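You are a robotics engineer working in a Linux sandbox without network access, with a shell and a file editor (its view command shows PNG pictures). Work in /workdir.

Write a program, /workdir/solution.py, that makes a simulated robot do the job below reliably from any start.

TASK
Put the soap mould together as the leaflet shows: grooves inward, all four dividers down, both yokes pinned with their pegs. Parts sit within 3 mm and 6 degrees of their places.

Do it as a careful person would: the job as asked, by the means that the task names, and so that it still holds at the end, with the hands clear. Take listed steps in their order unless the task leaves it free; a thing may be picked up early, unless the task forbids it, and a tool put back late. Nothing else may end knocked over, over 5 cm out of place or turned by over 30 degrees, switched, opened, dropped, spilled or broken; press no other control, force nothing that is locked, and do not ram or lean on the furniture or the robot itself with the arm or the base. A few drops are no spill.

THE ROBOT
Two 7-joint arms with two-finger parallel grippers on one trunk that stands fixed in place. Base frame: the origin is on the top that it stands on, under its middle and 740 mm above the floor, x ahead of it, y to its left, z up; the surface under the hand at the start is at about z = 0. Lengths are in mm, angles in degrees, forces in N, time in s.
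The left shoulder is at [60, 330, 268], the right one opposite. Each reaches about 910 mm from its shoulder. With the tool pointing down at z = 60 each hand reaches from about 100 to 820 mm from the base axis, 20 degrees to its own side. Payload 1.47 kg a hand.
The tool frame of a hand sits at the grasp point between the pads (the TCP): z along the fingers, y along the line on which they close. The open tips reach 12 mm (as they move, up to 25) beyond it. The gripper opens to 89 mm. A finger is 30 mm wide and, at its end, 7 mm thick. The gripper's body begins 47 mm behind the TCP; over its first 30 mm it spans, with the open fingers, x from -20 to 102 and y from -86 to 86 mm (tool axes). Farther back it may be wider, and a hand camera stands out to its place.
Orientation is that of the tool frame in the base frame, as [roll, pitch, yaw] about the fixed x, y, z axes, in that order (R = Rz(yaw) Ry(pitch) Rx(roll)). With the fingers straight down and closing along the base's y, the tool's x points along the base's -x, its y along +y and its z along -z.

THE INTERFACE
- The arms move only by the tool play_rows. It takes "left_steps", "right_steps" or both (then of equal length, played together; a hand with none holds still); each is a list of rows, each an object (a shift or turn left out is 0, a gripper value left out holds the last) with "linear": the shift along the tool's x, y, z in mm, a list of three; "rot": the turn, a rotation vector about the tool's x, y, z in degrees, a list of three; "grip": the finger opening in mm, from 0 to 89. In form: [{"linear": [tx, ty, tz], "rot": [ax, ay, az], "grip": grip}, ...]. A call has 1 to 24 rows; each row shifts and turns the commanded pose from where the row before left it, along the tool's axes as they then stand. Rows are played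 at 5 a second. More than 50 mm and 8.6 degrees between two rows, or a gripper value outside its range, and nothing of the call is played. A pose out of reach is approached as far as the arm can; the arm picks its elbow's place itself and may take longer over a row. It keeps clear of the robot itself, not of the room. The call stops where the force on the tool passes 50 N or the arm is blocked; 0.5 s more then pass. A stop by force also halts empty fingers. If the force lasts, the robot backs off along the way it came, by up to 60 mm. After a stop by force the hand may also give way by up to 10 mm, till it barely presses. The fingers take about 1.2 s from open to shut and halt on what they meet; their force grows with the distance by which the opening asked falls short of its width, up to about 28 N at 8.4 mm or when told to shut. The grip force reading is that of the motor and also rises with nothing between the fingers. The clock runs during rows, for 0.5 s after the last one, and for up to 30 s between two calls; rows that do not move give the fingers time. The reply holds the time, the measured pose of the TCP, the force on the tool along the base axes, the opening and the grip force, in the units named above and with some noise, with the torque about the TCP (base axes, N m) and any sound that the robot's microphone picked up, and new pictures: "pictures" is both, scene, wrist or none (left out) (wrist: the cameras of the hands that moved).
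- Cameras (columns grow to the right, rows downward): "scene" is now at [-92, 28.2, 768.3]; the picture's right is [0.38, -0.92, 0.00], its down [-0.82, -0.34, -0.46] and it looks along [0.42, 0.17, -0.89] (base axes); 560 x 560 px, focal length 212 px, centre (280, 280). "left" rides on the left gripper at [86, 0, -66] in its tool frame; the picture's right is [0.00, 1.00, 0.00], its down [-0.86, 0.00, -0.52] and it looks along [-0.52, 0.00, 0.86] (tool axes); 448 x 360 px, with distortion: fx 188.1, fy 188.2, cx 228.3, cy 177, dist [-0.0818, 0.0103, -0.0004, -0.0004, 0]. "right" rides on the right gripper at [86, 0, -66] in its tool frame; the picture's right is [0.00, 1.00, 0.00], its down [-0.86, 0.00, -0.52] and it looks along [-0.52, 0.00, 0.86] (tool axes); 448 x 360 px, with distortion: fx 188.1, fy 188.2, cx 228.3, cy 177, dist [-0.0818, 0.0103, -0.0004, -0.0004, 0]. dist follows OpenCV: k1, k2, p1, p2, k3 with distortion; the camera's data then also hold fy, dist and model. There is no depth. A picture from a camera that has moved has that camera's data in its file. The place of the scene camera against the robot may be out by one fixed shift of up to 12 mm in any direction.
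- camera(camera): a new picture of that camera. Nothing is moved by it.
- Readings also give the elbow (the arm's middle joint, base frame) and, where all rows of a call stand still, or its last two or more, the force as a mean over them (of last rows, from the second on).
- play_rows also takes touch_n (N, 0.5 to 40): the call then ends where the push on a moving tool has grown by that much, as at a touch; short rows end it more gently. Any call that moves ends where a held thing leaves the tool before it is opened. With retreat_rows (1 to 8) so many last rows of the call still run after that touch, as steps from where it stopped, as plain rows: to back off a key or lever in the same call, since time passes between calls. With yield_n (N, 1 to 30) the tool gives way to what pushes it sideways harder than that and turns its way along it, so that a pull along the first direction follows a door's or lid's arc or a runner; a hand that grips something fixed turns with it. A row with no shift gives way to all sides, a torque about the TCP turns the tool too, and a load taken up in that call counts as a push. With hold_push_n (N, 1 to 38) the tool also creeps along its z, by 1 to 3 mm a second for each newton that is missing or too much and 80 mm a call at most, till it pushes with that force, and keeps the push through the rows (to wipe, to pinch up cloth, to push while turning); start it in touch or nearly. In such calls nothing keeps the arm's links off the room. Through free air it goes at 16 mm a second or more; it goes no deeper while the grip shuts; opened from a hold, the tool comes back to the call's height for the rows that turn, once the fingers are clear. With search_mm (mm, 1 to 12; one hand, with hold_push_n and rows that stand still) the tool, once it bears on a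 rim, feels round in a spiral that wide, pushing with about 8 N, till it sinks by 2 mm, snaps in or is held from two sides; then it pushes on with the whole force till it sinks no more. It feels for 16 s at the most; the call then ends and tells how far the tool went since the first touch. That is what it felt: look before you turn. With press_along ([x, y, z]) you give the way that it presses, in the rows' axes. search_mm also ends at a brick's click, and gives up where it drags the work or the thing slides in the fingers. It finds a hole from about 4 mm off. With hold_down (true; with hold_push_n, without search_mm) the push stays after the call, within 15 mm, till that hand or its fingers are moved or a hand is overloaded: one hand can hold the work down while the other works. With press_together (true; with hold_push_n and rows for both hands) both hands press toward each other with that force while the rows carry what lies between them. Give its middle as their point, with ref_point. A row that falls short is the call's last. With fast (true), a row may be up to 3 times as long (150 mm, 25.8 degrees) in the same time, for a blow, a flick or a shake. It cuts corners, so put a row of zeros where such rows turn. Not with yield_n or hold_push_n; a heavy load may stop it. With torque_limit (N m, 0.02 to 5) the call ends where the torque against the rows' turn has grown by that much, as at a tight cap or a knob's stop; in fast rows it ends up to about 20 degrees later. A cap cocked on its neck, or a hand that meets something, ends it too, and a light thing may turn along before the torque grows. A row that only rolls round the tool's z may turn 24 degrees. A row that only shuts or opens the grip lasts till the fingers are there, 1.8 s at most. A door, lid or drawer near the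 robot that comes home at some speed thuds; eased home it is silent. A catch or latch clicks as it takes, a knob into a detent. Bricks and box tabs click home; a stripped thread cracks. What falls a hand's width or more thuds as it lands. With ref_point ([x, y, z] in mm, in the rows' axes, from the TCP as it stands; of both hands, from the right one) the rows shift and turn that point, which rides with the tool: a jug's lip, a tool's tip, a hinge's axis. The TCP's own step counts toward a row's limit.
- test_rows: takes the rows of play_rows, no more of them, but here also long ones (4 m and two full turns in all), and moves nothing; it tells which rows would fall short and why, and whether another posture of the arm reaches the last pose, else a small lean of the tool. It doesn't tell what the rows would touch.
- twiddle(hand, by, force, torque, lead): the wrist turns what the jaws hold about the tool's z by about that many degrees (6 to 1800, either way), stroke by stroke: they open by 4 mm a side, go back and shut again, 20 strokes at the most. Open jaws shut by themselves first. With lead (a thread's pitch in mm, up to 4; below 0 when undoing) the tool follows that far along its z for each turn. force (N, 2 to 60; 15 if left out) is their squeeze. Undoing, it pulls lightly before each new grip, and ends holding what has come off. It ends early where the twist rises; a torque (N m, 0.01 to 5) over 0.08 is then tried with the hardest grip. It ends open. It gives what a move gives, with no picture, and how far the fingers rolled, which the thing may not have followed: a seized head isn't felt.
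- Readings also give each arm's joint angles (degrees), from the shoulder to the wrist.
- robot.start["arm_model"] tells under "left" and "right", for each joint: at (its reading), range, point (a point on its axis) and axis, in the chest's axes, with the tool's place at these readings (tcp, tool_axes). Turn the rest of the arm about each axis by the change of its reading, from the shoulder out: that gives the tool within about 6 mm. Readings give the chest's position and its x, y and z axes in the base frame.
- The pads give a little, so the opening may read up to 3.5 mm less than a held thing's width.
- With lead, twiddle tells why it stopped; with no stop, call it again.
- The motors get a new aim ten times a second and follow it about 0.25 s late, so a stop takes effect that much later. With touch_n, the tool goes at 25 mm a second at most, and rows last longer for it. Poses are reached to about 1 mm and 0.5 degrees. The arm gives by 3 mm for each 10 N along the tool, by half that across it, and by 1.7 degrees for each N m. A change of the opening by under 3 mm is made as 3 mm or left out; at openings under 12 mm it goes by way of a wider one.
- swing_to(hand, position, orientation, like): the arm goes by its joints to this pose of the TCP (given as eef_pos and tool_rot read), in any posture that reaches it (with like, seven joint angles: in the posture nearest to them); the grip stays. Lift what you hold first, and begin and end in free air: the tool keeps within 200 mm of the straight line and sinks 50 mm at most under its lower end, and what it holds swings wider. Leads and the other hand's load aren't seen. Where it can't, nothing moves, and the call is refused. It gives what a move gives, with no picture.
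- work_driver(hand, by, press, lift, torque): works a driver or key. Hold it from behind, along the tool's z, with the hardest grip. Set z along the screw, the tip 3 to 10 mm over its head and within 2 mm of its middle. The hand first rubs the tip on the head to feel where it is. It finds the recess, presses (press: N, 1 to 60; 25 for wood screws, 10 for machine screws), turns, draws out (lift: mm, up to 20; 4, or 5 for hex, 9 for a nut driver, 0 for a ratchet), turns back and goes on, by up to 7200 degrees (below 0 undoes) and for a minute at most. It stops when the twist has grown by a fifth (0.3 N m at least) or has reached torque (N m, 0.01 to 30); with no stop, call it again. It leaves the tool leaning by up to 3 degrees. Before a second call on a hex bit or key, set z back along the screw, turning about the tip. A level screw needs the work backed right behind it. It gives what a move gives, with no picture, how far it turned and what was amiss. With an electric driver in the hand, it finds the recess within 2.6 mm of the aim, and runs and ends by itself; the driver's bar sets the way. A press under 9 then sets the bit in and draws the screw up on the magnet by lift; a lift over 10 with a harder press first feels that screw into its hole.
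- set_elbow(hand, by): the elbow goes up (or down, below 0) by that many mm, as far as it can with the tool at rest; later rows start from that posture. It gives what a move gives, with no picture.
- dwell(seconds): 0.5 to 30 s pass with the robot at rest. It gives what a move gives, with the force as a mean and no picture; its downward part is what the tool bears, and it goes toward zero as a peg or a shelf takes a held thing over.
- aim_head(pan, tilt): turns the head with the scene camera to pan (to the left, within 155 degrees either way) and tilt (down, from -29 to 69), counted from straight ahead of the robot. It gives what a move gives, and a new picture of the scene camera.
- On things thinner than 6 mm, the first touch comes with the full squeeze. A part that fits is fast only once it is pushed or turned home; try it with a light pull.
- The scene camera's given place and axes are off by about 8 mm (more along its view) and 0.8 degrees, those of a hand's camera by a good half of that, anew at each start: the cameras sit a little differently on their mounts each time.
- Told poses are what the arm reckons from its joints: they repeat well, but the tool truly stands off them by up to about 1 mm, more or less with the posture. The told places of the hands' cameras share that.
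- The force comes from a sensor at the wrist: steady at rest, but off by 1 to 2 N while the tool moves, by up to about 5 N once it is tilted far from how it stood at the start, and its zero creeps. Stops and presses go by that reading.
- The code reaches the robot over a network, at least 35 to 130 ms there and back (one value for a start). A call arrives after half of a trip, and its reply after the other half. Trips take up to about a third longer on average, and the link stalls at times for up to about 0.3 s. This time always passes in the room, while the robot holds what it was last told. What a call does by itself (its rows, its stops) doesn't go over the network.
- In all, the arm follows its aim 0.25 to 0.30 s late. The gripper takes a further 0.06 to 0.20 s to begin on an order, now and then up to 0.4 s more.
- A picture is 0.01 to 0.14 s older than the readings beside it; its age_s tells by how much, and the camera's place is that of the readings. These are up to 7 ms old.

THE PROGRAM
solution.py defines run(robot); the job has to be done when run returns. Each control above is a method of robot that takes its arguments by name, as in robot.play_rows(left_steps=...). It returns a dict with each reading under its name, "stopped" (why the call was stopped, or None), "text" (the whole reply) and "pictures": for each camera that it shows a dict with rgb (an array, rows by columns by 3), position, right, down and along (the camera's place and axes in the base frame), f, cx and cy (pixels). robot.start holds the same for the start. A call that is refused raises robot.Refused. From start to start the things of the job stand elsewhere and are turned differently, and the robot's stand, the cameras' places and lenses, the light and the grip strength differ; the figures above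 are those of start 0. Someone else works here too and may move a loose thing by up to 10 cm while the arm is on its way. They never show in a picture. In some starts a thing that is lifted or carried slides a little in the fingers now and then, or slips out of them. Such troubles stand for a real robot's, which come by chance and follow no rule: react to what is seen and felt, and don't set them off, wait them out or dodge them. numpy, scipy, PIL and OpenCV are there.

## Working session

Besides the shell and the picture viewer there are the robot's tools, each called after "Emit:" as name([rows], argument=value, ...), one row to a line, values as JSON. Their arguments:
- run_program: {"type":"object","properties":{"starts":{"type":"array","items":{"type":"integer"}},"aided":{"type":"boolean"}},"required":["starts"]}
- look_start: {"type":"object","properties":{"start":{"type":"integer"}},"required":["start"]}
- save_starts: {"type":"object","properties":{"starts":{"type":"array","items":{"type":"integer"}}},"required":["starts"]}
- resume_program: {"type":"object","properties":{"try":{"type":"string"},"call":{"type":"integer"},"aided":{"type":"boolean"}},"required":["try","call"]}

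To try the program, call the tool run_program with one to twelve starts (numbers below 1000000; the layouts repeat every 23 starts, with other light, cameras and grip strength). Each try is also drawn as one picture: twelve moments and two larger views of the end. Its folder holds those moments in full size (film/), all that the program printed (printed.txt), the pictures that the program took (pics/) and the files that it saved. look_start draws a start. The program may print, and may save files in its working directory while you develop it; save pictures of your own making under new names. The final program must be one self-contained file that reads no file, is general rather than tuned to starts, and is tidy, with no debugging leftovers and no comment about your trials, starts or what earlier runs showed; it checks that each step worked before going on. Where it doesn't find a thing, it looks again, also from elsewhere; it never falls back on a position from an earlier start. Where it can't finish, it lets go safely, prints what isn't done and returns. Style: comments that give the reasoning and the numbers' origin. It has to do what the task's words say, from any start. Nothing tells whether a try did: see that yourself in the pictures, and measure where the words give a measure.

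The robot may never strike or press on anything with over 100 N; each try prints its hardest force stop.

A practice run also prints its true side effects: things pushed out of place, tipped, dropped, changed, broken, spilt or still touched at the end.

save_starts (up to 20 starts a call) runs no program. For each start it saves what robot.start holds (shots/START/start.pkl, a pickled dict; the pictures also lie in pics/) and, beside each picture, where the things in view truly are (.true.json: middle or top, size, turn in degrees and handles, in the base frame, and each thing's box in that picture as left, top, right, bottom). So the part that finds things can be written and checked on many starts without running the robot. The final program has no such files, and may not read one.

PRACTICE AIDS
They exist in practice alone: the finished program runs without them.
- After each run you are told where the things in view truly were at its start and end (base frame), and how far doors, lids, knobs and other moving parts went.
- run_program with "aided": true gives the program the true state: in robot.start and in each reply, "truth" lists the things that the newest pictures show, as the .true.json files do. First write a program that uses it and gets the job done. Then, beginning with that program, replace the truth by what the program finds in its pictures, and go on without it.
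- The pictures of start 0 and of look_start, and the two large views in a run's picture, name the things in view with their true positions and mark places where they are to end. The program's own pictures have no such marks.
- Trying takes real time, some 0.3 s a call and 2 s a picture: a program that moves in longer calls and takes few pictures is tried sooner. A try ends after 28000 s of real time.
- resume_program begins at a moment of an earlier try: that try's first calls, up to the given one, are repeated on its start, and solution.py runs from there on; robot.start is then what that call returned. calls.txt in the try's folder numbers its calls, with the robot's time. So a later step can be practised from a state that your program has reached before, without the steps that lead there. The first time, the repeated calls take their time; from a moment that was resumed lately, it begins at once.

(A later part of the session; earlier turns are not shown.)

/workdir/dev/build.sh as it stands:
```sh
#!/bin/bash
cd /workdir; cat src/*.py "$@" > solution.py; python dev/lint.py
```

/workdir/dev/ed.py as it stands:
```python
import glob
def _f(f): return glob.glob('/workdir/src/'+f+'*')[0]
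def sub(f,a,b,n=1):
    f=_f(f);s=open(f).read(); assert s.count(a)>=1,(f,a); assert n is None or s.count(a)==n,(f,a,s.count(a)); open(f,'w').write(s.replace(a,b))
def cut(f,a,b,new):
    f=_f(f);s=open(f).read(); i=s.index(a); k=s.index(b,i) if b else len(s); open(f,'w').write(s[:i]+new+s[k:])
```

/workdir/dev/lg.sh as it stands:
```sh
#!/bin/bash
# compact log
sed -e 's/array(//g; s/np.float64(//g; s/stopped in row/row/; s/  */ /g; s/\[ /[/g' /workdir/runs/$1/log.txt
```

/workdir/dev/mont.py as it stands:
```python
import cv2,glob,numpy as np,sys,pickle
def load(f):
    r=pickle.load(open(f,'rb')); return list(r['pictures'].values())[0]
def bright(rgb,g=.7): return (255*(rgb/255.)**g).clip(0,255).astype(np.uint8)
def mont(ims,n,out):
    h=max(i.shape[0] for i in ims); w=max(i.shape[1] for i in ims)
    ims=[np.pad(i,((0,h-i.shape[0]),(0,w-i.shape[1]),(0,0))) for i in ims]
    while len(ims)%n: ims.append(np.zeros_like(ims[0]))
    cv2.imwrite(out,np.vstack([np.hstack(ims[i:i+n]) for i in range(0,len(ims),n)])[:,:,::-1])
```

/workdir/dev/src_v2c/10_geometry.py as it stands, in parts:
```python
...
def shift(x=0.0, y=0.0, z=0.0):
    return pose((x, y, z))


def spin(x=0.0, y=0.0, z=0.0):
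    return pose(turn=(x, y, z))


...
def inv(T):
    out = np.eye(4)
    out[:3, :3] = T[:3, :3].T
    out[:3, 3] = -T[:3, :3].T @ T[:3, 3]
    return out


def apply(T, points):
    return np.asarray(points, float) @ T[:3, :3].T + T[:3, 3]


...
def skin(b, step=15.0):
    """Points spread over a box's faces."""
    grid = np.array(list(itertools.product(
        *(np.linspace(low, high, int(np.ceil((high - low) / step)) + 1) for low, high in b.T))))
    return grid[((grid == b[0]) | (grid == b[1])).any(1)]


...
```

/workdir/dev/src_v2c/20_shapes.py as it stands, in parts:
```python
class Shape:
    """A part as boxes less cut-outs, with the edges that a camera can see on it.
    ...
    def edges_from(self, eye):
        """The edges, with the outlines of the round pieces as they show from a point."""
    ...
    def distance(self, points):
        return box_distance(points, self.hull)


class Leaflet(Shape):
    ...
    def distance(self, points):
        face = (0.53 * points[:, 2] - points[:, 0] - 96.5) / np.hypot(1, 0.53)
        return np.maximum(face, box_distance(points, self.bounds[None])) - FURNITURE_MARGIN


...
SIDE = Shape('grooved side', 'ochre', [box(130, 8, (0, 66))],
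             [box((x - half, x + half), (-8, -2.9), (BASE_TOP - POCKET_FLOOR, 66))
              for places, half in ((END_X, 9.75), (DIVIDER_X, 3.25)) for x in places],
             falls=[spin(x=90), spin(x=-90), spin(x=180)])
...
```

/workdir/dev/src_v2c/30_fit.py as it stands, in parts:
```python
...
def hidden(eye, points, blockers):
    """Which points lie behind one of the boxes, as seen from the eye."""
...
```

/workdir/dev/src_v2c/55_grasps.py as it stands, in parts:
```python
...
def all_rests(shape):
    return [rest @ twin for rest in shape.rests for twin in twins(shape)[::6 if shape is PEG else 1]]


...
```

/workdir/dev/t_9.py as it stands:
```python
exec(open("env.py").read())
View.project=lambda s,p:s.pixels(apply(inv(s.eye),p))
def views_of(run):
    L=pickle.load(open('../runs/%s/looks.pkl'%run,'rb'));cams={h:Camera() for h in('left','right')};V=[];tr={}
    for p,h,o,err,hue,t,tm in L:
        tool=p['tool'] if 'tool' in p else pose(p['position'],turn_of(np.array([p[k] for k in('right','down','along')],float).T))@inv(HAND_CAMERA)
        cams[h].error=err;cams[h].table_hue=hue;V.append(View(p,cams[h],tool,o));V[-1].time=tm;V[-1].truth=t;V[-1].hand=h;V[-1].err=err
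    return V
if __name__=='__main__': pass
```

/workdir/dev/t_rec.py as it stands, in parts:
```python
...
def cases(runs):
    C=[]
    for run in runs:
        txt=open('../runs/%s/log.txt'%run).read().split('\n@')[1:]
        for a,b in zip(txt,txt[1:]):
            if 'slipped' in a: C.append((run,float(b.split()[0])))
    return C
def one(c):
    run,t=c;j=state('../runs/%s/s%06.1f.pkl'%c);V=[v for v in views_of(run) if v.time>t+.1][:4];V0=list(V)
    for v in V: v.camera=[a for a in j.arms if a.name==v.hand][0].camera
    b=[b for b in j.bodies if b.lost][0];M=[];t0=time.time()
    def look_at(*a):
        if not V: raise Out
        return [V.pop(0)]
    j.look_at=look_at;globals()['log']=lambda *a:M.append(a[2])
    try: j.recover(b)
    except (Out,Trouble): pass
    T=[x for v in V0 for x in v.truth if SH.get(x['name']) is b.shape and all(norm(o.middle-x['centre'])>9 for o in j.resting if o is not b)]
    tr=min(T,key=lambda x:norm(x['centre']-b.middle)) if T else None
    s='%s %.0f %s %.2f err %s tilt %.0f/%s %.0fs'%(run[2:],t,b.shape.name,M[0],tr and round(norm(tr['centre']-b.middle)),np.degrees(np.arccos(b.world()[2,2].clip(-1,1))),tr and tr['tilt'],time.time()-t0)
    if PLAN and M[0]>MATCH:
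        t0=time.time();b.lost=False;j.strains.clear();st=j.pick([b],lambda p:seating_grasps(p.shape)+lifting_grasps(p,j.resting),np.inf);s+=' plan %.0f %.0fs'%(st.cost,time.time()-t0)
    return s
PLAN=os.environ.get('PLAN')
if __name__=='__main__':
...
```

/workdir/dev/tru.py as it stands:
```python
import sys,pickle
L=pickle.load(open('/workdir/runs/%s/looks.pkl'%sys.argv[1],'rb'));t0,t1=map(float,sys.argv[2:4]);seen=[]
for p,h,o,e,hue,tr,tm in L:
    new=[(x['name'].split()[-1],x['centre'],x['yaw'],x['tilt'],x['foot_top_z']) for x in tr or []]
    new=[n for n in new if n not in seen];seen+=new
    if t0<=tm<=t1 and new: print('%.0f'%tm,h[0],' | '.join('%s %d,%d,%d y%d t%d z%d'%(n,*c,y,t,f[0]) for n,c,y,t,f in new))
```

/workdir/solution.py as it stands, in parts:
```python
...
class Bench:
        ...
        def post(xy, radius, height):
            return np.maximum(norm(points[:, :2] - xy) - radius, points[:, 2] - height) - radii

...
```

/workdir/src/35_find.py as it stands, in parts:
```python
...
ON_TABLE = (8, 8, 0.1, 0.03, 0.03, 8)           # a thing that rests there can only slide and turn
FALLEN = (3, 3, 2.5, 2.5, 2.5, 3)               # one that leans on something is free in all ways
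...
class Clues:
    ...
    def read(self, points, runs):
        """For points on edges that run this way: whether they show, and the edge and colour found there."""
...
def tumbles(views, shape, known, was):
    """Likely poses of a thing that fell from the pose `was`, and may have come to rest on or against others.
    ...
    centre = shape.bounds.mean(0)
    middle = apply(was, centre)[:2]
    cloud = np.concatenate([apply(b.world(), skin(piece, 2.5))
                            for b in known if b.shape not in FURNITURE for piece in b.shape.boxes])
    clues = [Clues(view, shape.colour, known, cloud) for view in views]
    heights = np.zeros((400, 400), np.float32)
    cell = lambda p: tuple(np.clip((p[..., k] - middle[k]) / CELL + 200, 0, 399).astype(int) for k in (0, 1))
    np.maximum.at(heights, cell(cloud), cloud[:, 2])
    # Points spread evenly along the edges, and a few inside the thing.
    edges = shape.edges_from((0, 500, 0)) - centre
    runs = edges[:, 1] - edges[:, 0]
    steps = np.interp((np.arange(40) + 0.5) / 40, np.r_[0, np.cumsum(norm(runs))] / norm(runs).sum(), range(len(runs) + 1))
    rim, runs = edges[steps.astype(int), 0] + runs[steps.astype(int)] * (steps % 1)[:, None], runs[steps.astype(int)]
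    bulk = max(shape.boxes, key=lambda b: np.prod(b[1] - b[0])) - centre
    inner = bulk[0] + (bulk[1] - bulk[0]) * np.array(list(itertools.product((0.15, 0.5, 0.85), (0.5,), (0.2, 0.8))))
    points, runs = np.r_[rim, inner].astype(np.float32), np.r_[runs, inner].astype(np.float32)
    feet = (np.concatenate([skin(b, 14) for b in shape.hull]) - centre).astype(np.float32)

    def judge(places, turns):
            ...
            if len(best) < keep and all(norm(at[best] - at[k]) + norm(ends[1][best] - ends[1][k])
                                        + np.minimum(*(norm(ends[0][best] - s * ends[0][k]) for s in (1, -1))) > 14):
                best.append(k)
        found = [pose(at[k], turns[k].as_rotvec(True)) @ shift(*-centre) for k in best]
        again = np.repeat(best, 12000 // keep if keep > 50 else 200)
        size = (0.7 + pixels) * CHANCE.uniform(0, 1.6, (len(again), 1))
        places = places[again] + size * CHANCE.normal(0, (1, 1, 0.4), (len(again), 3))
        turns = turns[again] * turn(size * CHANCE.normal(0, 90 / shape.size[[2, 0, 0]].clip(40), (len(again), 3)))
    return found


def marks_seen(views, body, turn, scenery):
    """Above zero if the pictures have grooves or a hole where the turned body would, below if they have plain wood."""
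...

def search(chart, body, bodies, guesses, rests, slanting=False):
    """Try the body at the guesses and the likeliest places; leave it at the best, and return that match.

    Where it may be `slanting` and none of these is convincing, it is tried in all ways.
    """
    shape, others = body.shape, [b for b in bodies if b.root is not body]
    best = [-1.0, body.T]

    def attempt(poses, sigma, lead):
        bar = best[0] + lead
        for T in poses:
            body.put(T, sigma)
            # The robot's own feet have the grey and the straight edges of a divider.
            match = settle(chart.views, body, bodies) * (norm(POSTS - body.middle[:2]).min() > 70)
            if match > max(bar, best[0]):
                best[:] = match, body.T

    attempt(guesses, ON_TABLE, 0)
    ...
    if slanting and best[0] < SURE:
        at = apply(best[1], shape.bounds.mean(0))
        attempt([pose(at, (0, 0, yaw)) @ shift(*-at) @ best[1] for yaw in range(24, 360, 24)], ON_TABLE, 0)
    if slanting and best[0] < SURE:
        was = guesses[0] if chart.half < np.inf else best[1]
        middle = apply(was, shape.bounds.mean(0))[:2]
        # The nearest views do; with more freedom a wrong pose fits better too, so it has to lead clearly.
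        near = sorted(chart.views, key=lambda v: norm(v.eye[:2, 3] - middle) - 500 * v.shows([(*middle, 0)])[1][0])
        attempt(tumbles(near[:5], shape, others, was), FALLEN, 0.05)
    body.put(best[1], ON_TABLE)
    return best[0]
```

```bash
cd /workdir/dev; cat last.py | head -20; python tru.py 032_start3 230 400 | grep -o -E "side 1[^|]*" | head; bash lg.sh 032_start3 | grep -E "^find" | tail -8 | cut -c1-100; python - <<'E'
import pickle,numpy as np
from mont import mont
L=[l for l in pickle.load(open('../runs/032_start3/looks.pkl','rb')) if l[6]>235][:4]
mont([l[0]['rgb'] for l in L],2,'a.png')
E
```

```text
# last.py RUN t0 n [x y z]: montage of n looks from time t0 on, cropped round a point
exec(open("t_9.py").read().split("if __name__")[0])
ims=[]
for a in sys.argv[1:]:
    run,t0,n,*xyz=a.split(':');V=[v for v in views_of(run) if v.time>=float(t0)][:int(n)]
    for v in V:
        im=cv2.resize(bright(v.rgb),None,fx=2,fy=2,interpolation=cv2.INTER_CUBIC)
        uv=np.clip(v.project(np.array(xyz,float))*2,150,(746,570)).astype(int)
        ims.append(im[uv[1]-150:uv[1]+150,uv[0]-150:uv[0]+150])
mont(ims,4,'a.png')
side 102,-139,31 y-76 t58 z0
side 102,-139,30 y-76 t58 z0
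find grooved side 0.40 [130.1 -131.05 8.14] -74.45 [-0. 1. -0.] 4
find grooved side 0.37 [130.59 -132.43 8.26] -74.45 [-0. 1. 0.] 6
find grooved side 0.32 [66.77 -149.11 8.35] 105.51 [-0. 1. -0.] 10
find grooved side 0.33 [66.46 -148.51 8.19] 105.57 [0. 1. 0.] 12
find grooved side 0.32 [130.17 -130.89 8.44] -74.44 [0. 1. 0.] 20
find grooved side 0.34 [130.19 -130.99 8.95] -74.27 [0. 1. 0.] 22
find grooved side 0.33 [130.2 -130.89 9.12] -74.22 [0. 1. 0.] 30
find grooved side 0.34 [130.72 -131.48 9.73] -74.31 [-0. 1. 0.] 32
```

View /workdir/dev/a.png

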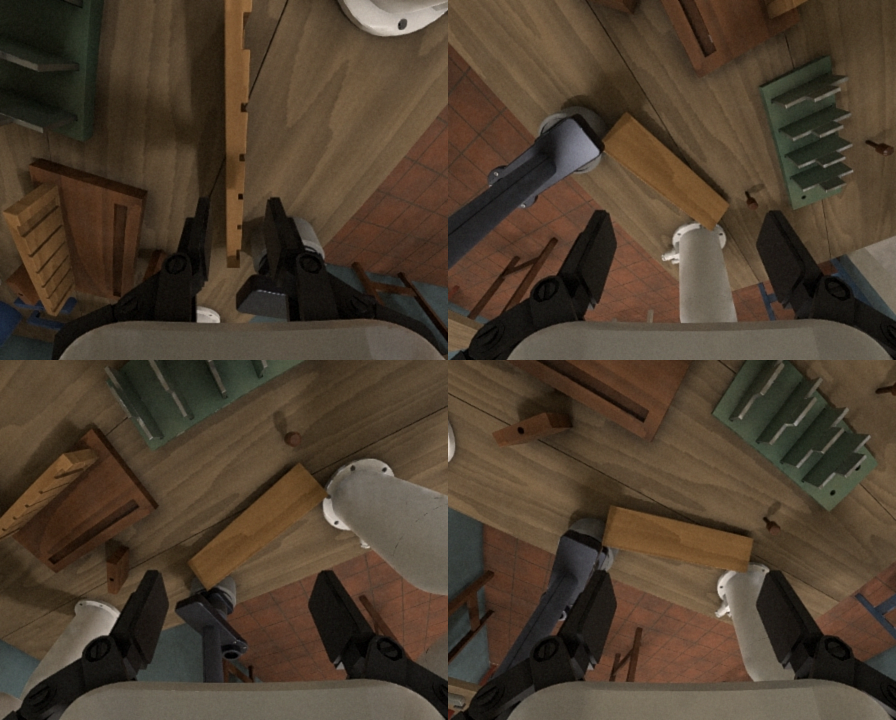

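```bash
cd /workdir/dev; export OMP_NUM_THREADS=1; cp -r ../src src_v2d; bash build.sh; (time python t_rec.py $(cd ../runs; ls -d 032* 027_start{5,14,15,16,17}) 032_start8:1294.9 > rec_old.out) 2>&1 | grep real; wc -l rec_old.out; awk '{m=$(NF-5); e=$(NF-3)} m<0.62 || e>3' rec_old.out
```

```text
lint ok
unused: ['HOLDER_FLOOR']
real	0m0.895s
0 rec_old.out
```

```bash
cd /workdir/dev; export OMP_NUM_THREADS=1; python t_rec.py 032_start8:1294.9 2>&1 | tail -5; python t_rec.py 027_start5 2>&1 | tail -3; python t_rec.py 032_start3 2>&1 | tail -3
```

```text
    for s in Pool(2).imap(one,C): print(s,flush=True)
             ~~~~~~~~~~~~^^^^^^^
    raise value
AttributeError: 'NoneType' object has no attribute 'boxes'
    raise value
IndexError: tuple index out of range
    raise value
IndexError: tuple index out of range
```

```bash
cd /workdir/dev; export OMP_NUM_THREADS=1; python - <<'E'
s=open('t_rec.py').read()
s=s.replace("lambda *a:M.append(a[2])","lambda *a:a[0]=='find' and M.append(a[2])")
s=s.replace("    b=[b for b in j.bodies if b.lost][0]","    j.bodies=[b for b in j.bodies if b.shape];globals()['CHANCE']=np.random.default_rng(int(os.environ.get('SEED',0)))\n    b=[b for b in j.bodies if b.lost][0]")
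open('t_rec.py','w').write(s)
E
(time python t_rec.py $(cd ../runs; ls -d 032* 027_start{5,14,15,16,17}) 032_start8:1294.9 > rec_old.out) 2>&1 | tail -4; wc -l rec_old.out; awk '{m=$(NF-5); e=$(NF-3)} m<0.62 || e>3' rec_old.out
```

```text
real	0m51.883s
user	1m39.629s
sys	0m2.463s
20 rec_old.out
2_start8 1295 peg 0.60 err 1 tilt 90/90 7s
7_start15 430 divider 0.30 err 4 tilt 0/90 8s
7_start15 1360 peg 0.46 err 29 tilt 80/11 7s
7_start16 1050 divider 0.36 err 16 tilt 32/141 7s
```

```bash
cd /workdir/dev; export OMP_NUM_THREADS=1; python - <<'E'
s=open('t_rec.py').read()
s=s.replace("PLAN=os.environ","""_one=one
def one(c):
    try: return _one(c)
    except Exception as e: return '%s %s EXC %r 0 0 0 0 0 0'%(*c,e)
PLAN=os.environ""",1)
open('t_rec.py','w').write(s)
E
(time python t_rec.py $(cd ../runs; ls -d 032* 027_start{5,14,15,16,17}) 032_start8:1294.9 > rec_old.out) 2>&1 | tail -4; wc -l rec_old.out; awk '{m=$(NF-5); e=$(NF-3)} m<0.62 || e>3' rec_old.out
```

```text
real	3m0.542s
user	5m45.910s
sys	0m8.045s
81 rec_old.out
2_start8 1295 peg 0.60 err 1 tilt 90/90 7s
7_start15 430 divider 0.30 err 4 tilt 0/90 8s
7_start15 1360 peg 0.46 err 29 tilt 80/11 7s
7_start16 1050 divider 0.36 err 16 tilt 32/141 7s
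027_start16 1542.1 EXC IndexError('list index out of range') 0 0 0 0 0 0
7_start16 2084 peg 0.61 err 0 tilt 90/90 7s
7_start17 1729 peg 0.32 err 954 tilt 153/90 5s
2_start2 876 divider 0.46 err 267 tilt 138/0 7s
2_start21 168 grooved side 0.51 err 17 tilt 90/95 11s
2_start3 258 grooved side 0.40 err 23 tilt 90/58 12s
2_start4 482 divider 0.57 err 7 tilt 92/0 6s
2_start4 656 divider 0.29 err 5 tilt 0/56 7s
2_start8 1051 peg 0.60 err 3 tilt 92/90 6s
```

```bash
cd /workdir/dev; export OMP_NUM_THREADS=1; cat > e4.py <<'E'
exec(open('ed.py').read())
sub('35',"""            if match > max(bar, best[0]):
                best[:] = match, body.T
""","""            if match > bar:
                bar, best[:] = match, (match, body.T)
""")
sub('35',"""        attempt(tumbles(near[:5], shape, others, was), FALLEN, 0.05)
""","""        attempt(tumbles(near[:5], shape, others, was), FALLEN, 0.05)
        # With nothing to lean on it lies level, even where a slight slant matches a little better.
        outline = apply(best[1], skin(shape.bounds, 8))
        if all(b.distance(outline).min() > 4 for b in others):
            attempt([levelled(shape, best[1])], ON_TABLE, -0.1)
""")
sub('35','''def search(chart''','''def levelled(shape, T):
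    """The pose on the bare table that is nearest to a slanting one."""
    rest = max(all_rests(shape), key=lambda rest: rest[2, :3] @ T[2, :3])
    R = T @ inv(rest)
    rest = spin(z=np.degrees(np.arctan2(R[1, 0] - R[0, 1], R[0, 0] + R[1, 1]))) @ rest
    centre = shape.bounds.mean(0)
    return shift(*(apply(T, centre) - apply(rest, centre))[:2]) @ rest


def search(chart''')
sub('35',"""    # Points spread evenly along the edges, and a few inside the thing.
    edges = shape.edges_from((0, 500, 0)) - centre
""","""    # Points spread evenly along the edges, and a few inside the thing. A side's grooves may well be hidden.
    edges = (Shape('', '', shape.hull) if shape is SIDE else shape).edges_from((0, 500, 0)) - centre
""")
E
python e4.py; bash build.sh; (time python t_rec.py $(cd ../runs; ls -d 032* 027_start{5,14,15,16,17}) 032_start8:1294.9 > rec_new.out) 2>&1 | tail -4; paste -d'\n' rec_old.out rec_new.out | awk 'NR%2{a=$0; ka=$0; sub(/ [0-9]+s$/,"",ka); next} {k=$0; sub(/ [0-9]+s$/,"",k); if(k!=ka) print ka"  -> "k}'
```

```text
lint ok
unused: ['HOLDER_FLOOR']

real	2m50.294s
user	5m27.263s
sys	0m7.527s
7_start16 253 grooved side 0.89 err 1 tilt 87/86  -> 7_start16 253 grooved side 0.66 err 12 tilt 93/86
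7_start5 1270 peg 0.65 err 2 tilt 89/90  -> 7_start5 1270 peg 0.59 err 1 tilt 90/90
2_start2 117 grooved side 0.81 err 0 tilt 6/6  -> 2_start2 117 grooved side 0.77 err 0 tilt 6/6
2_start21 168 grooved side 0.51 err 17 tilt 90/95  -> 2_start21 168 grooved side 0.83 err 1 tilt 85/95
2_start3 258 grooved side 0.40 err 23 tilt 90/58  -> 2_start3 258 grooved side 0.90 err 1 tilt 57/58
2_start8 1051 peg 0.60 err 3 tilt 92/90  -> 2_start8 1051 peg 0.54 err 3 tilt 90/90
```

```bash
cd /workdir/dev; export OMP_NUM_THREADS=1; cat > e5.py <<'E'
exec(open('ed.py').read())
sub('35',"""    return found


def marks_seen""","""    return found + [T @ spin(z=180) for T in found if shape is SIDE]


def marks_seen""")
E
python e5.py; bash build.sh; C=$(grep "grooved" rec_old.out | awk '{print $1,$2}' | while read r t; do d=$(cd ../runs; ls -d 0[23]$r | head -1); f=$(ls ../runs/$d | grep -E "^s0*($t|$((t-1)))\.[0-9]\.pkl" | tail -1); echo $d:${f:1:6}; done); for s in 0 1; do SEED=$s python t_rec.py $C; done
```

```text
lint ok
unused: ['HOLDER_FLOOR']Traceback (most recent call last):
  File "/workdir/dev/t_rec.py", line 35, in <module>
    C=[(a.split(':')[0],float(a.split(':')[1])) for a in sys.argv[1:] if ':' in a]+cases([a for a in sys.argv[1:] if ':' not in a])
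                        ~~~~~^^^^^^^^^^^^^^^^^
ValueError: could not convert string to float: ''
Traceback (most recent call last):
  File "/workdir/dev/t_rec.py", line 35, in <module>
    C=[(a.split(':')[0],float(a.split(':')[1])) for a in sys.argv[1:] if ':' in a]+cases([a for a in sys.argv[1:] if ':' not in a])
                        ~~~~~^^^^^^^^^^^^^^^^^
ValueError: could not convert string to float: ''
```

```bash
cd /workdir/dev; export OMP_NUM_THREADS=1; python - <<'E'
s=open('t_rec.py').read()
s=s.replace("if 'slipped' in a:","if os.environ.get('ONLY','')+' has slipped' in a:")
open('t_rec.py','w').write(s)
E
for s in 0 1; do ONLY=side SEED=$s python t_rec.py $(cd ../runs; ls -d 032* 027*) | awk '{print $1,$2,$5,$7,$9}' | tr '\n' '|'; echo; done
```

```text
7_start12 120 0.84 1 6/6|7_start12 239 0.80 0 90/90|7_start14 170 0.89 1 90/90|7_start15 115 0.77 0 0/0|7_start16 253 0.79 1 86/86|7_start17 124 0.86 1 0/0|7_start17 243 0.88 0 90/90|7_start2 114 0.94 1 90/90|7_start21 165 0.90 1 90/90|7_start4 164 0.94 1 80/80|7_start5 154 0.89 0 90/90|7_start6 140 0.92 1 79/79|7_start6 380 0.76 1 0/0|7_start8 120 0.78 0 90/90|7_start8 715 0.84 1 90/90|2_start2 117 0.81 0 6/6|2_start21 168 0.83 1 85/95|2_start3 258 0.90 1 58/58|2_start4 114 0.85 1 0/0|2_start4 212 0.88 0 0/0|2_start6 115 0.90 0 0/0|2_start6 214 0.87 1 90/90|2_start8 119 0.84 1 0/0|
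7_start12 120 0.84 1 6/6|7_start12 239 0.80 0 90/90|7_start14 170 0.89 1 90/90|7_start15 115 0.77 0 0/0|7_start16 253 0.88 1 86/86|7_start17 124 0.86 1 0/0|7_start17 243 0.88 0 90/90|7_start2 114 0.94 1 90/90|7_start21 165 0.90 1 90/90|7_start4 164 0.94 1 80/80|7_start5 154 0.89 0 90/90|7_start6 140 0.92 1 79/79|7_start6 380 0.76 1 0/0|7_start8 120 0.78 0 90/90|7_start8 715 0.84 1 90/90|2_start2 117 0.81 0 6/6|2_start21 168 0.85 1 85/95|2_start3 258 0.90 1 58/58|2_start4 114 0.85 1 0/0|2_start4 212 0.88 0 0/0|2_start6 115 0.90 0 0/0|2_start6 214 0.87 1 90/90|2_start8 119 0.84 1 0/0|
```

```bash
cd /workdir/dev; cat plan.py | head -40; echo ------; cat plan2.py | head -30
```

```text
exec(open("t_find.py").read().split("def one")[0])
class R: pass
def setup(d):
    s=int(d.split('start')[1]);f=sorted(glob.glob(d+'/s*.pkl'))[0];j=state(f);V=[v for v in views_of(d[8:]) if v.time<=float(f[-10:-4])+.1]
    for v in V: v.camera=[a for a in j.arms if a.name==v.hand][0].camera
    j.furniture=[];j.map_room(V)
    for a in j.arms: put(a,a.chain(a.berths[0])[0])
    return s,j
def put(arm,T,joints=None):
    arm.aim=T;q=arm.posture(T,joints);arm.readings[arm.name+'_joint angles']=joints if q is None else q
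    arm.readings[arm.name+'_eef_pos']=T[:3,3];arm.readings[arm.name+'_tool_rot']=Rotation.from_matrix(T[:3,:3]).as_euler('xyz',True)
def go(arm,way,goal=None): put(arm,arm.chain(way[-1])[0] if goal is None else goal,way[-1])
Arm.go=go
def hold(arm,part,g):
    part.put(np.eye(4),SAGGING,inv(g.T));arm.load=part;arm.grasp=g;arm.misses=0;arm.readings[arm.name+'_gripper_width']=g.width
def simulate(j,out,shapes=STEPS):
    for sh in shapes:
        for _ in range(14):
            if not j.loose(sh): break
            t=time.time();st=j.plan(sh);t=time.time()-t
            if not st.do:
                out.append('NO-%s %s'%(sh.name,[b.middle.round() for b in j.loose(sh) if not b.held]));j.bodies=[b for b in j.bodies if b not in j.loose(sh)]
                for a in j.arms: a.load=None
                break
            n=st.do.func.__name__;a=st.do.args;arm=st.arm
            if st.cost>8 or t>5: out.append('%s:%s%s %.0f(%.0fs)'%(sh.name[:3],arm.name[0],n[:4],st.cost,t))
            try:
                if n=='take':
                    j.travel(arm,above(st.goal,HOVER),[st.goal,*a[3]]);hold(arm,a[1],a[2])
                    if not a[2].seats: out[-1]+='w%.0f'%a[2].width
                elif n=='insert':
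                    j.travel(arm,shift(z=100)@st.goal,[st.goal]);put(arm,shift(z=50)@st.goal,arm.joints);arm.unload().put(a[1],IN_MOULD[sh],j.base)
                elif n=='put_down':
                    j.travel(arm,shift(z=HOVER)@st.goal,[st.goal]);put(arm,shift(z=50)@st.goal,arm.joints);arm.unload().put(a[1],ON_TABLE);out[-1]+='up%.0f'%a[1][2,2]
                else:
                    j.travel(arm,st.goal);tk=j.other(arm);G=a[2]@a[1].T;way=j.route(tk,G@shift(z=-140),arm.joints)
                    if not way: raise Trouble('taker')
                    tk.go(way,G);hold(tk,arm.load,a[1]);arm.load=None;put(arm,st.goal@shift(z=-140),arm.joints)
            except Trouble as e: out.append('!'+str(e));arm.grudges.append(st.goal)
def one(d):
------
exec(open("plan.py").read().split("if __name__")[0])
def topple(j,part,rng):
    sh=part.shape;at=part.middle[:2];yaw=yaw_of(part.world())
    for k in range(300):
        rest=sh.rests[rng.integers(1,len(sh.rests)) if rng.random()<.3 else 1]
        if sh is SIDE: rest=sh.rests[rng.integers(1,3)]
        T=spin(z=yaw+rng.normal(0,15+k/5)+180*rng.integers(2)+(rng.uniform(0,360) if sh is PEG else 0))@rest
        T=shift(*(at+rng.normal(0,30+k/4,2)-apply(T,sh.bounds.mean(0))[:2]))@T
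        pts=apply(T,skin(sh.bounds,8))
        if all(box_distance(apply(inv(b.world()),pts),b.shape.hull).min()>2 for b in j.bodies if b is not part) and j.room.space_at(pts[:,:2]).min()>-15 and min(norm(pts[:,:2]-a.shoulder[:2]).min() for a in j.arms)>65:
            part.put(T,ON_TABLE);return
def one(d):
    s,j=setup(d);rng=np.random.default_rng(s+int(sys.argv[1]));t=time.time();out=[]
    for sh in STEPS:
        if not j.loose(sh): continue
        P=j.loose(sh);topple(j,P[rng.integers(len(P))],rng);simulate(j,out,[sh]);out.append('|')
    print(s,' '.join(out),'%.0fs'%(time.time()-t),flush=True)
if __name__=='__main__': Pool(2).map(one,DIRS,1)
```

```bash
cd /workdir/dev; export OMP_NUM_THREADS=1; sed -n '/^def one/,$p' plan.py; sed -i 's/j.room.space_at(pts\[:,:2\]).min()>-15/np.minimum(pts[:,:2]-j.room.low,j.room.high-pts[:,:2]).min()>-15 and norm(pts[:,:2]).min()>45/' plan2.py; (timeout 3000 python plan2.py 100 > plan2.out 2>&1 &) ; sleep 560; cat plan2.out | cut -c1-260
```

```text
def one(d):
    s,j=setup(d);out=[];t=time.time();simulate(j,out)
    print(s,' '.join(out),'%.0fs'%(time.time()-t),flush=True)
log=lambda *a:None
from multiprocessing import Pool
cv2.setNumThreads(0)
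DIRS=list({int(d.split('start')[1])%23:d for d in sorted(glob.glob('../runs/02[37]_start*')) if not sys.argv[1:] or d.split('start')[1] in sys.argv[1:]}.values())
if __name__=='__main__': Pool(2).map(one,DIRS,1)
```

```bash
cd /workdir/dev; export OMP_NUM_THREADS=1; sed -i 's/^if __name__.*/DIRS=list({int(d.split("start")[1])%23:d for d in sorted(glob.glob("..\/runs\/02[37]_start*"))}.values())\nif __name__=="__main__": Pool(2).map(one,DIRS,1)/' plan2.py; (timeout 3000 python plan2.py 100 > plan2.out 2>&1 &) ; sleep 45; cat plan2.out | cut -c1-260
```

```text
(no output)
```

```bash
cd /workdir/dev; for i in $(seq 56); do pgrep -f plan2.py >/dev/null || break; sleep 10; done; cat plan2.out | cut -c1-300
```

```text
1 gro:ltake 41(10s)w66 gro:lhand 32(2s) | end:rtake 35(12s)w83 end:rput_ 23(1s)up1 | div:rtake 37(1s)w83 div:rhand 31(1s) | yok:ltake 44(10s)w14 yok:lhand 37(1s) | peg:rtake 45(10s)w7 peg:rhand 35(6s) | 62s
0 gro:ltake 39(4s)w66 gro:lhand 32(2s) | end:ltake 49(7s)w56 end:lhand 38(1s) | div:rtake 40(2s)w83 div:rhand 31(1s) | yok:ltake 43(19s)w14 yok:lhand 37(1s) | peg:rtake 38(52s)w7 peg:rhand 34(3s) | 101s
11 gro:rtake 50(4s)w66 gro:rhand 37(2s) | end:rtake 39(3s)w83 end:rhand 31(1s) | div:ltake 38(2s)w83 div:lhand 31(1s) | yok:ltake 43(15s)w14 yok:lhand 37(1s) | peg:rtake 44(33s)w7 peg:rhand 35(6s) | 75s
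10 gro:rtake 43(3s)w66 gro:rhand 31(2s) | end:ltake 36(9s)w83 end:lhand 32(1s) | div:ltake 44(1s) !the left arm has no free way div:ltake 50(2s) !the left arm has no free way div:ltake 55(2s) !the left arm has no free way div:ltake 59(2s)w83 div:lhand 32(0s) | yok:ltake 44(14s)w14 yok:lhand 37(1s) |
13 gro:rtake 40(8s)w66 gro:rhand 32(2s) | end:ltake 70(2s)w56 end:lput_ 62(0s)up0 end:ltake 37(33s)w18 end:lput_ 28(4s)up1 | div:ltake 40(3s)w83 div:lhand 31(1s) | yok:ltake 45(9s)w14 yok:lhand 39(1s) | peg:ltake 42(49s)w7 peg:lhand 37(5s) | 127s
16 gro:ltake 41(10s)w66 gro:lhand 33(2s) | end:ltake 36(6s)w83 end:lhand 32(1s) end:ltake 9(0s) | div:rtake 38(2s)w83 div:rhand 31(1s) | yok:ltake 45(10s)w14 yok:lhand 40(1s) yok:ltake 9(0s) | peg:ltake 48(41s)w7 peg:lhand 36(4s) | 88s
18 gro:rtake 40(8s)w66 gro:rhand 32(2s) | end:ltake 38(7s)w83 end:lhand 33(1s) | div:ltake 39(2s)w83 div:lhand 32(1s) | yok:ltake 44(9s)w14 yok:lhand 37(1s) | peg:rtake 41(71s)w7 peg:rhand 36(6s) peg:ltake 2(6s) | 122s
19 gro:ltake 40(10s)w66 gro:lhand 32(2s) gro:rtake 12(1s) | end:rtake 37(20s)w83 end:rhand 34(1s) end:ltake 31(2s)w83 end:lput_ 24(0s)up1 | NO-divider [array([ 469., -302.,    3.])] | yok:ltake 44(22s)w14 yok:lhand 38(1s) | peg:rtake 42(57s)w7 peg:rhand 37(6s) | 135s
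20 gro:rtake 41(7s)w66 gro:rhand 31(3s) | end:ltake 37(4s)w83 end:lhand 32(1s) | div:ltake 41(4s)w83 div:lhand 31(1s) | yok:ltake 8(1s) yok:ltake 43(11s)w20 yok:lhand 37(1s) | peg:rtake 42(37s)w7 peg:rhand 37(7s) peg:rtake 73(22s)w18 peg:rput_ 64(4s)up0 peg:ltake 42(52s)w7 peg:lhand 37(4s) | 167s
```

```bash
cd /workdir/dev; for i in $(seq 57); do pgrep -f plan2.py >/dev/null || break; sleep 10; done; wc -l plan2.out; grep -o -E "^[0-9]+ |NO-[^|]*|![^:]*" plan2.out | tr '\n' ' '
```

```text
20 plan2.out
1  0  11  10  !the left arm has no free way div !the left arm has no free way div !the left arm has no free way div 13  16  18  19  NO-divider [array([ 469., -302.,    3.])]  20  22  7  9  12  14  15  17  NO-divider [array([ 210., -448.,    3.])]  2  21  3  5  NO-peg [array([535., 185.,   9.])]  
```

```bash
cd /workdir/dev; for i in $(seq 57); do pgrep -f plan2.py >/dev/null || break; sleep 10; done; wc -l plan2.out; grep -o -E "^[0-9]+ |NO-[^|]*|![^:]*" plan2.out | tr '\n' ' '
```

```text
23 plan2.out
1  0  11  10  !the left arm has no free way div !the left arm has no free way div !the left arm has no free way div 13  16  18  19  NO-divider [array([ 469., -302.,    3.])]  20  22  7  9  12  14  15  17  NO-divider [array([ 210., -448.,    3.])]  2  21  3  5  NO-peg [array([535., 185.,   9.])]  4  6  8  
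```

```bash
cd /workdir; cat > dev/final.sh <<'E'
#!/bin/bash
# the program without any practice code
cd /workdir; cat $(ls src/*.py | grep -v debug) | grep -v '#DBG$' > solution.py; python dev/lint.py
E
bash dev/final.sh; awk 'length>120{print NR": "length": "$0}' solution.py; python -m pyflakes solution.py 2>&1 | head; python -m pycodestyle --max-line-length=120 solution.py 2>&1 | head -3
```

```text
lint ok
unused: ['HOLDER_FLOOR']
219: 122:         super().__init__('leaflet', 'other', [box((0.53 * z - 96, 96 - 0.2 * z), 210, (0, z)) for z in range(1, 266, 33)])
639: 136: MARKS = {SIDE: [mark for x in DIVIDER_X for mark in (((x, -5.5, 66), (0, 0, 1)), ((x, -8, 62), (0, -1, 0)), ((x, -8, 33), (0, -1, 0)))],
730: 128:             inside, around = ((grid[..., 0] < -20) * band for band in (ramp(beyond, 1.5, -1.5), ramp(np.abs(beyond - 9), 9, 6)))
813: 126:         self.mask = np.max([view.hand_mask] + [view.outline(b.T, b.shape.boxes, 3) for b in known if b.shape in FURNITURE], 0)
858: 123:     steps = np.interp((np.arange(40) + 0.5) / 40, np.r_[0, np.cumsum(norm(runs))] / norm(runs).sum(), range(len(runs) + 1))
1290: 121:         steps = [inward * share for share in (0, 0.04, 0.08, 0.12, 0.16)] + [away / norm(away) * d for d in (25, 50, 80)]
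1345: 123:         exposed = lambda berth: bool(other.load) and self.space(other.chain(berth)[0][None, :2, 3], self.furniture)[0] < 60
1387: 128:             if not arm.load and joints is not None and self.gaps(arm, joints, 89, berths=self.other(arm).berths[:1]).min() > 25:
1485: 123:         T = (twin @ pose((along, 0, shape.size[2] - REACH[shape]), (0, 0, heading)) @ shift(-corner * (1 - abs(lean) / 45))
1497: 121:     near = [b.distance for b in others if b is not part and b.distance(part.middle[None])[0] < norm(shape.size) / 2 + 60]
1517: 121:             tools = [middle @ pose((along, 0, -depth), (0, 0, heading)) @ spin(y=180 - lean) @ shift(z=-tip_reach(width))
1533: 124:         gaps += [box_distance(apply(inv(b.T) @ a.T, points), hand_boxes(opening)).min() for opening in (b.width, b.opening)]
1879: 124:         guesses = [body.T] + [shift(z=z) @ parent.T @ T for T, _, parent in homes if norm((parent.T @ T)[:2, 3] - near) < 30
1908: 127:                 if best.cost < first + 2 or bulk[:, 2].min() < 135 or any(b.distance(bulk).min() < 25 for b in self.furniture):
1931: 129:                 cost = 15 * np.exp(-space / 25) + ((norm(spots - arm.shoulder[:2]) - 380) / 130) ** 2 + np.abs(spots[:, 1]) / 150
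1968: 132:                 best = cheaper(best, Step(cost + then.cost, arm, goal, functools.partial(self.take, arm, part, grasp, [then.goal])))
2019: 129:                 self.inspect(views, [b for shape in STEPS for b in self.mounted(shape) if shape is not END and b not in doubted])
python3.13: No module named pyflakes
python3.13: No module named pycodestyle
```

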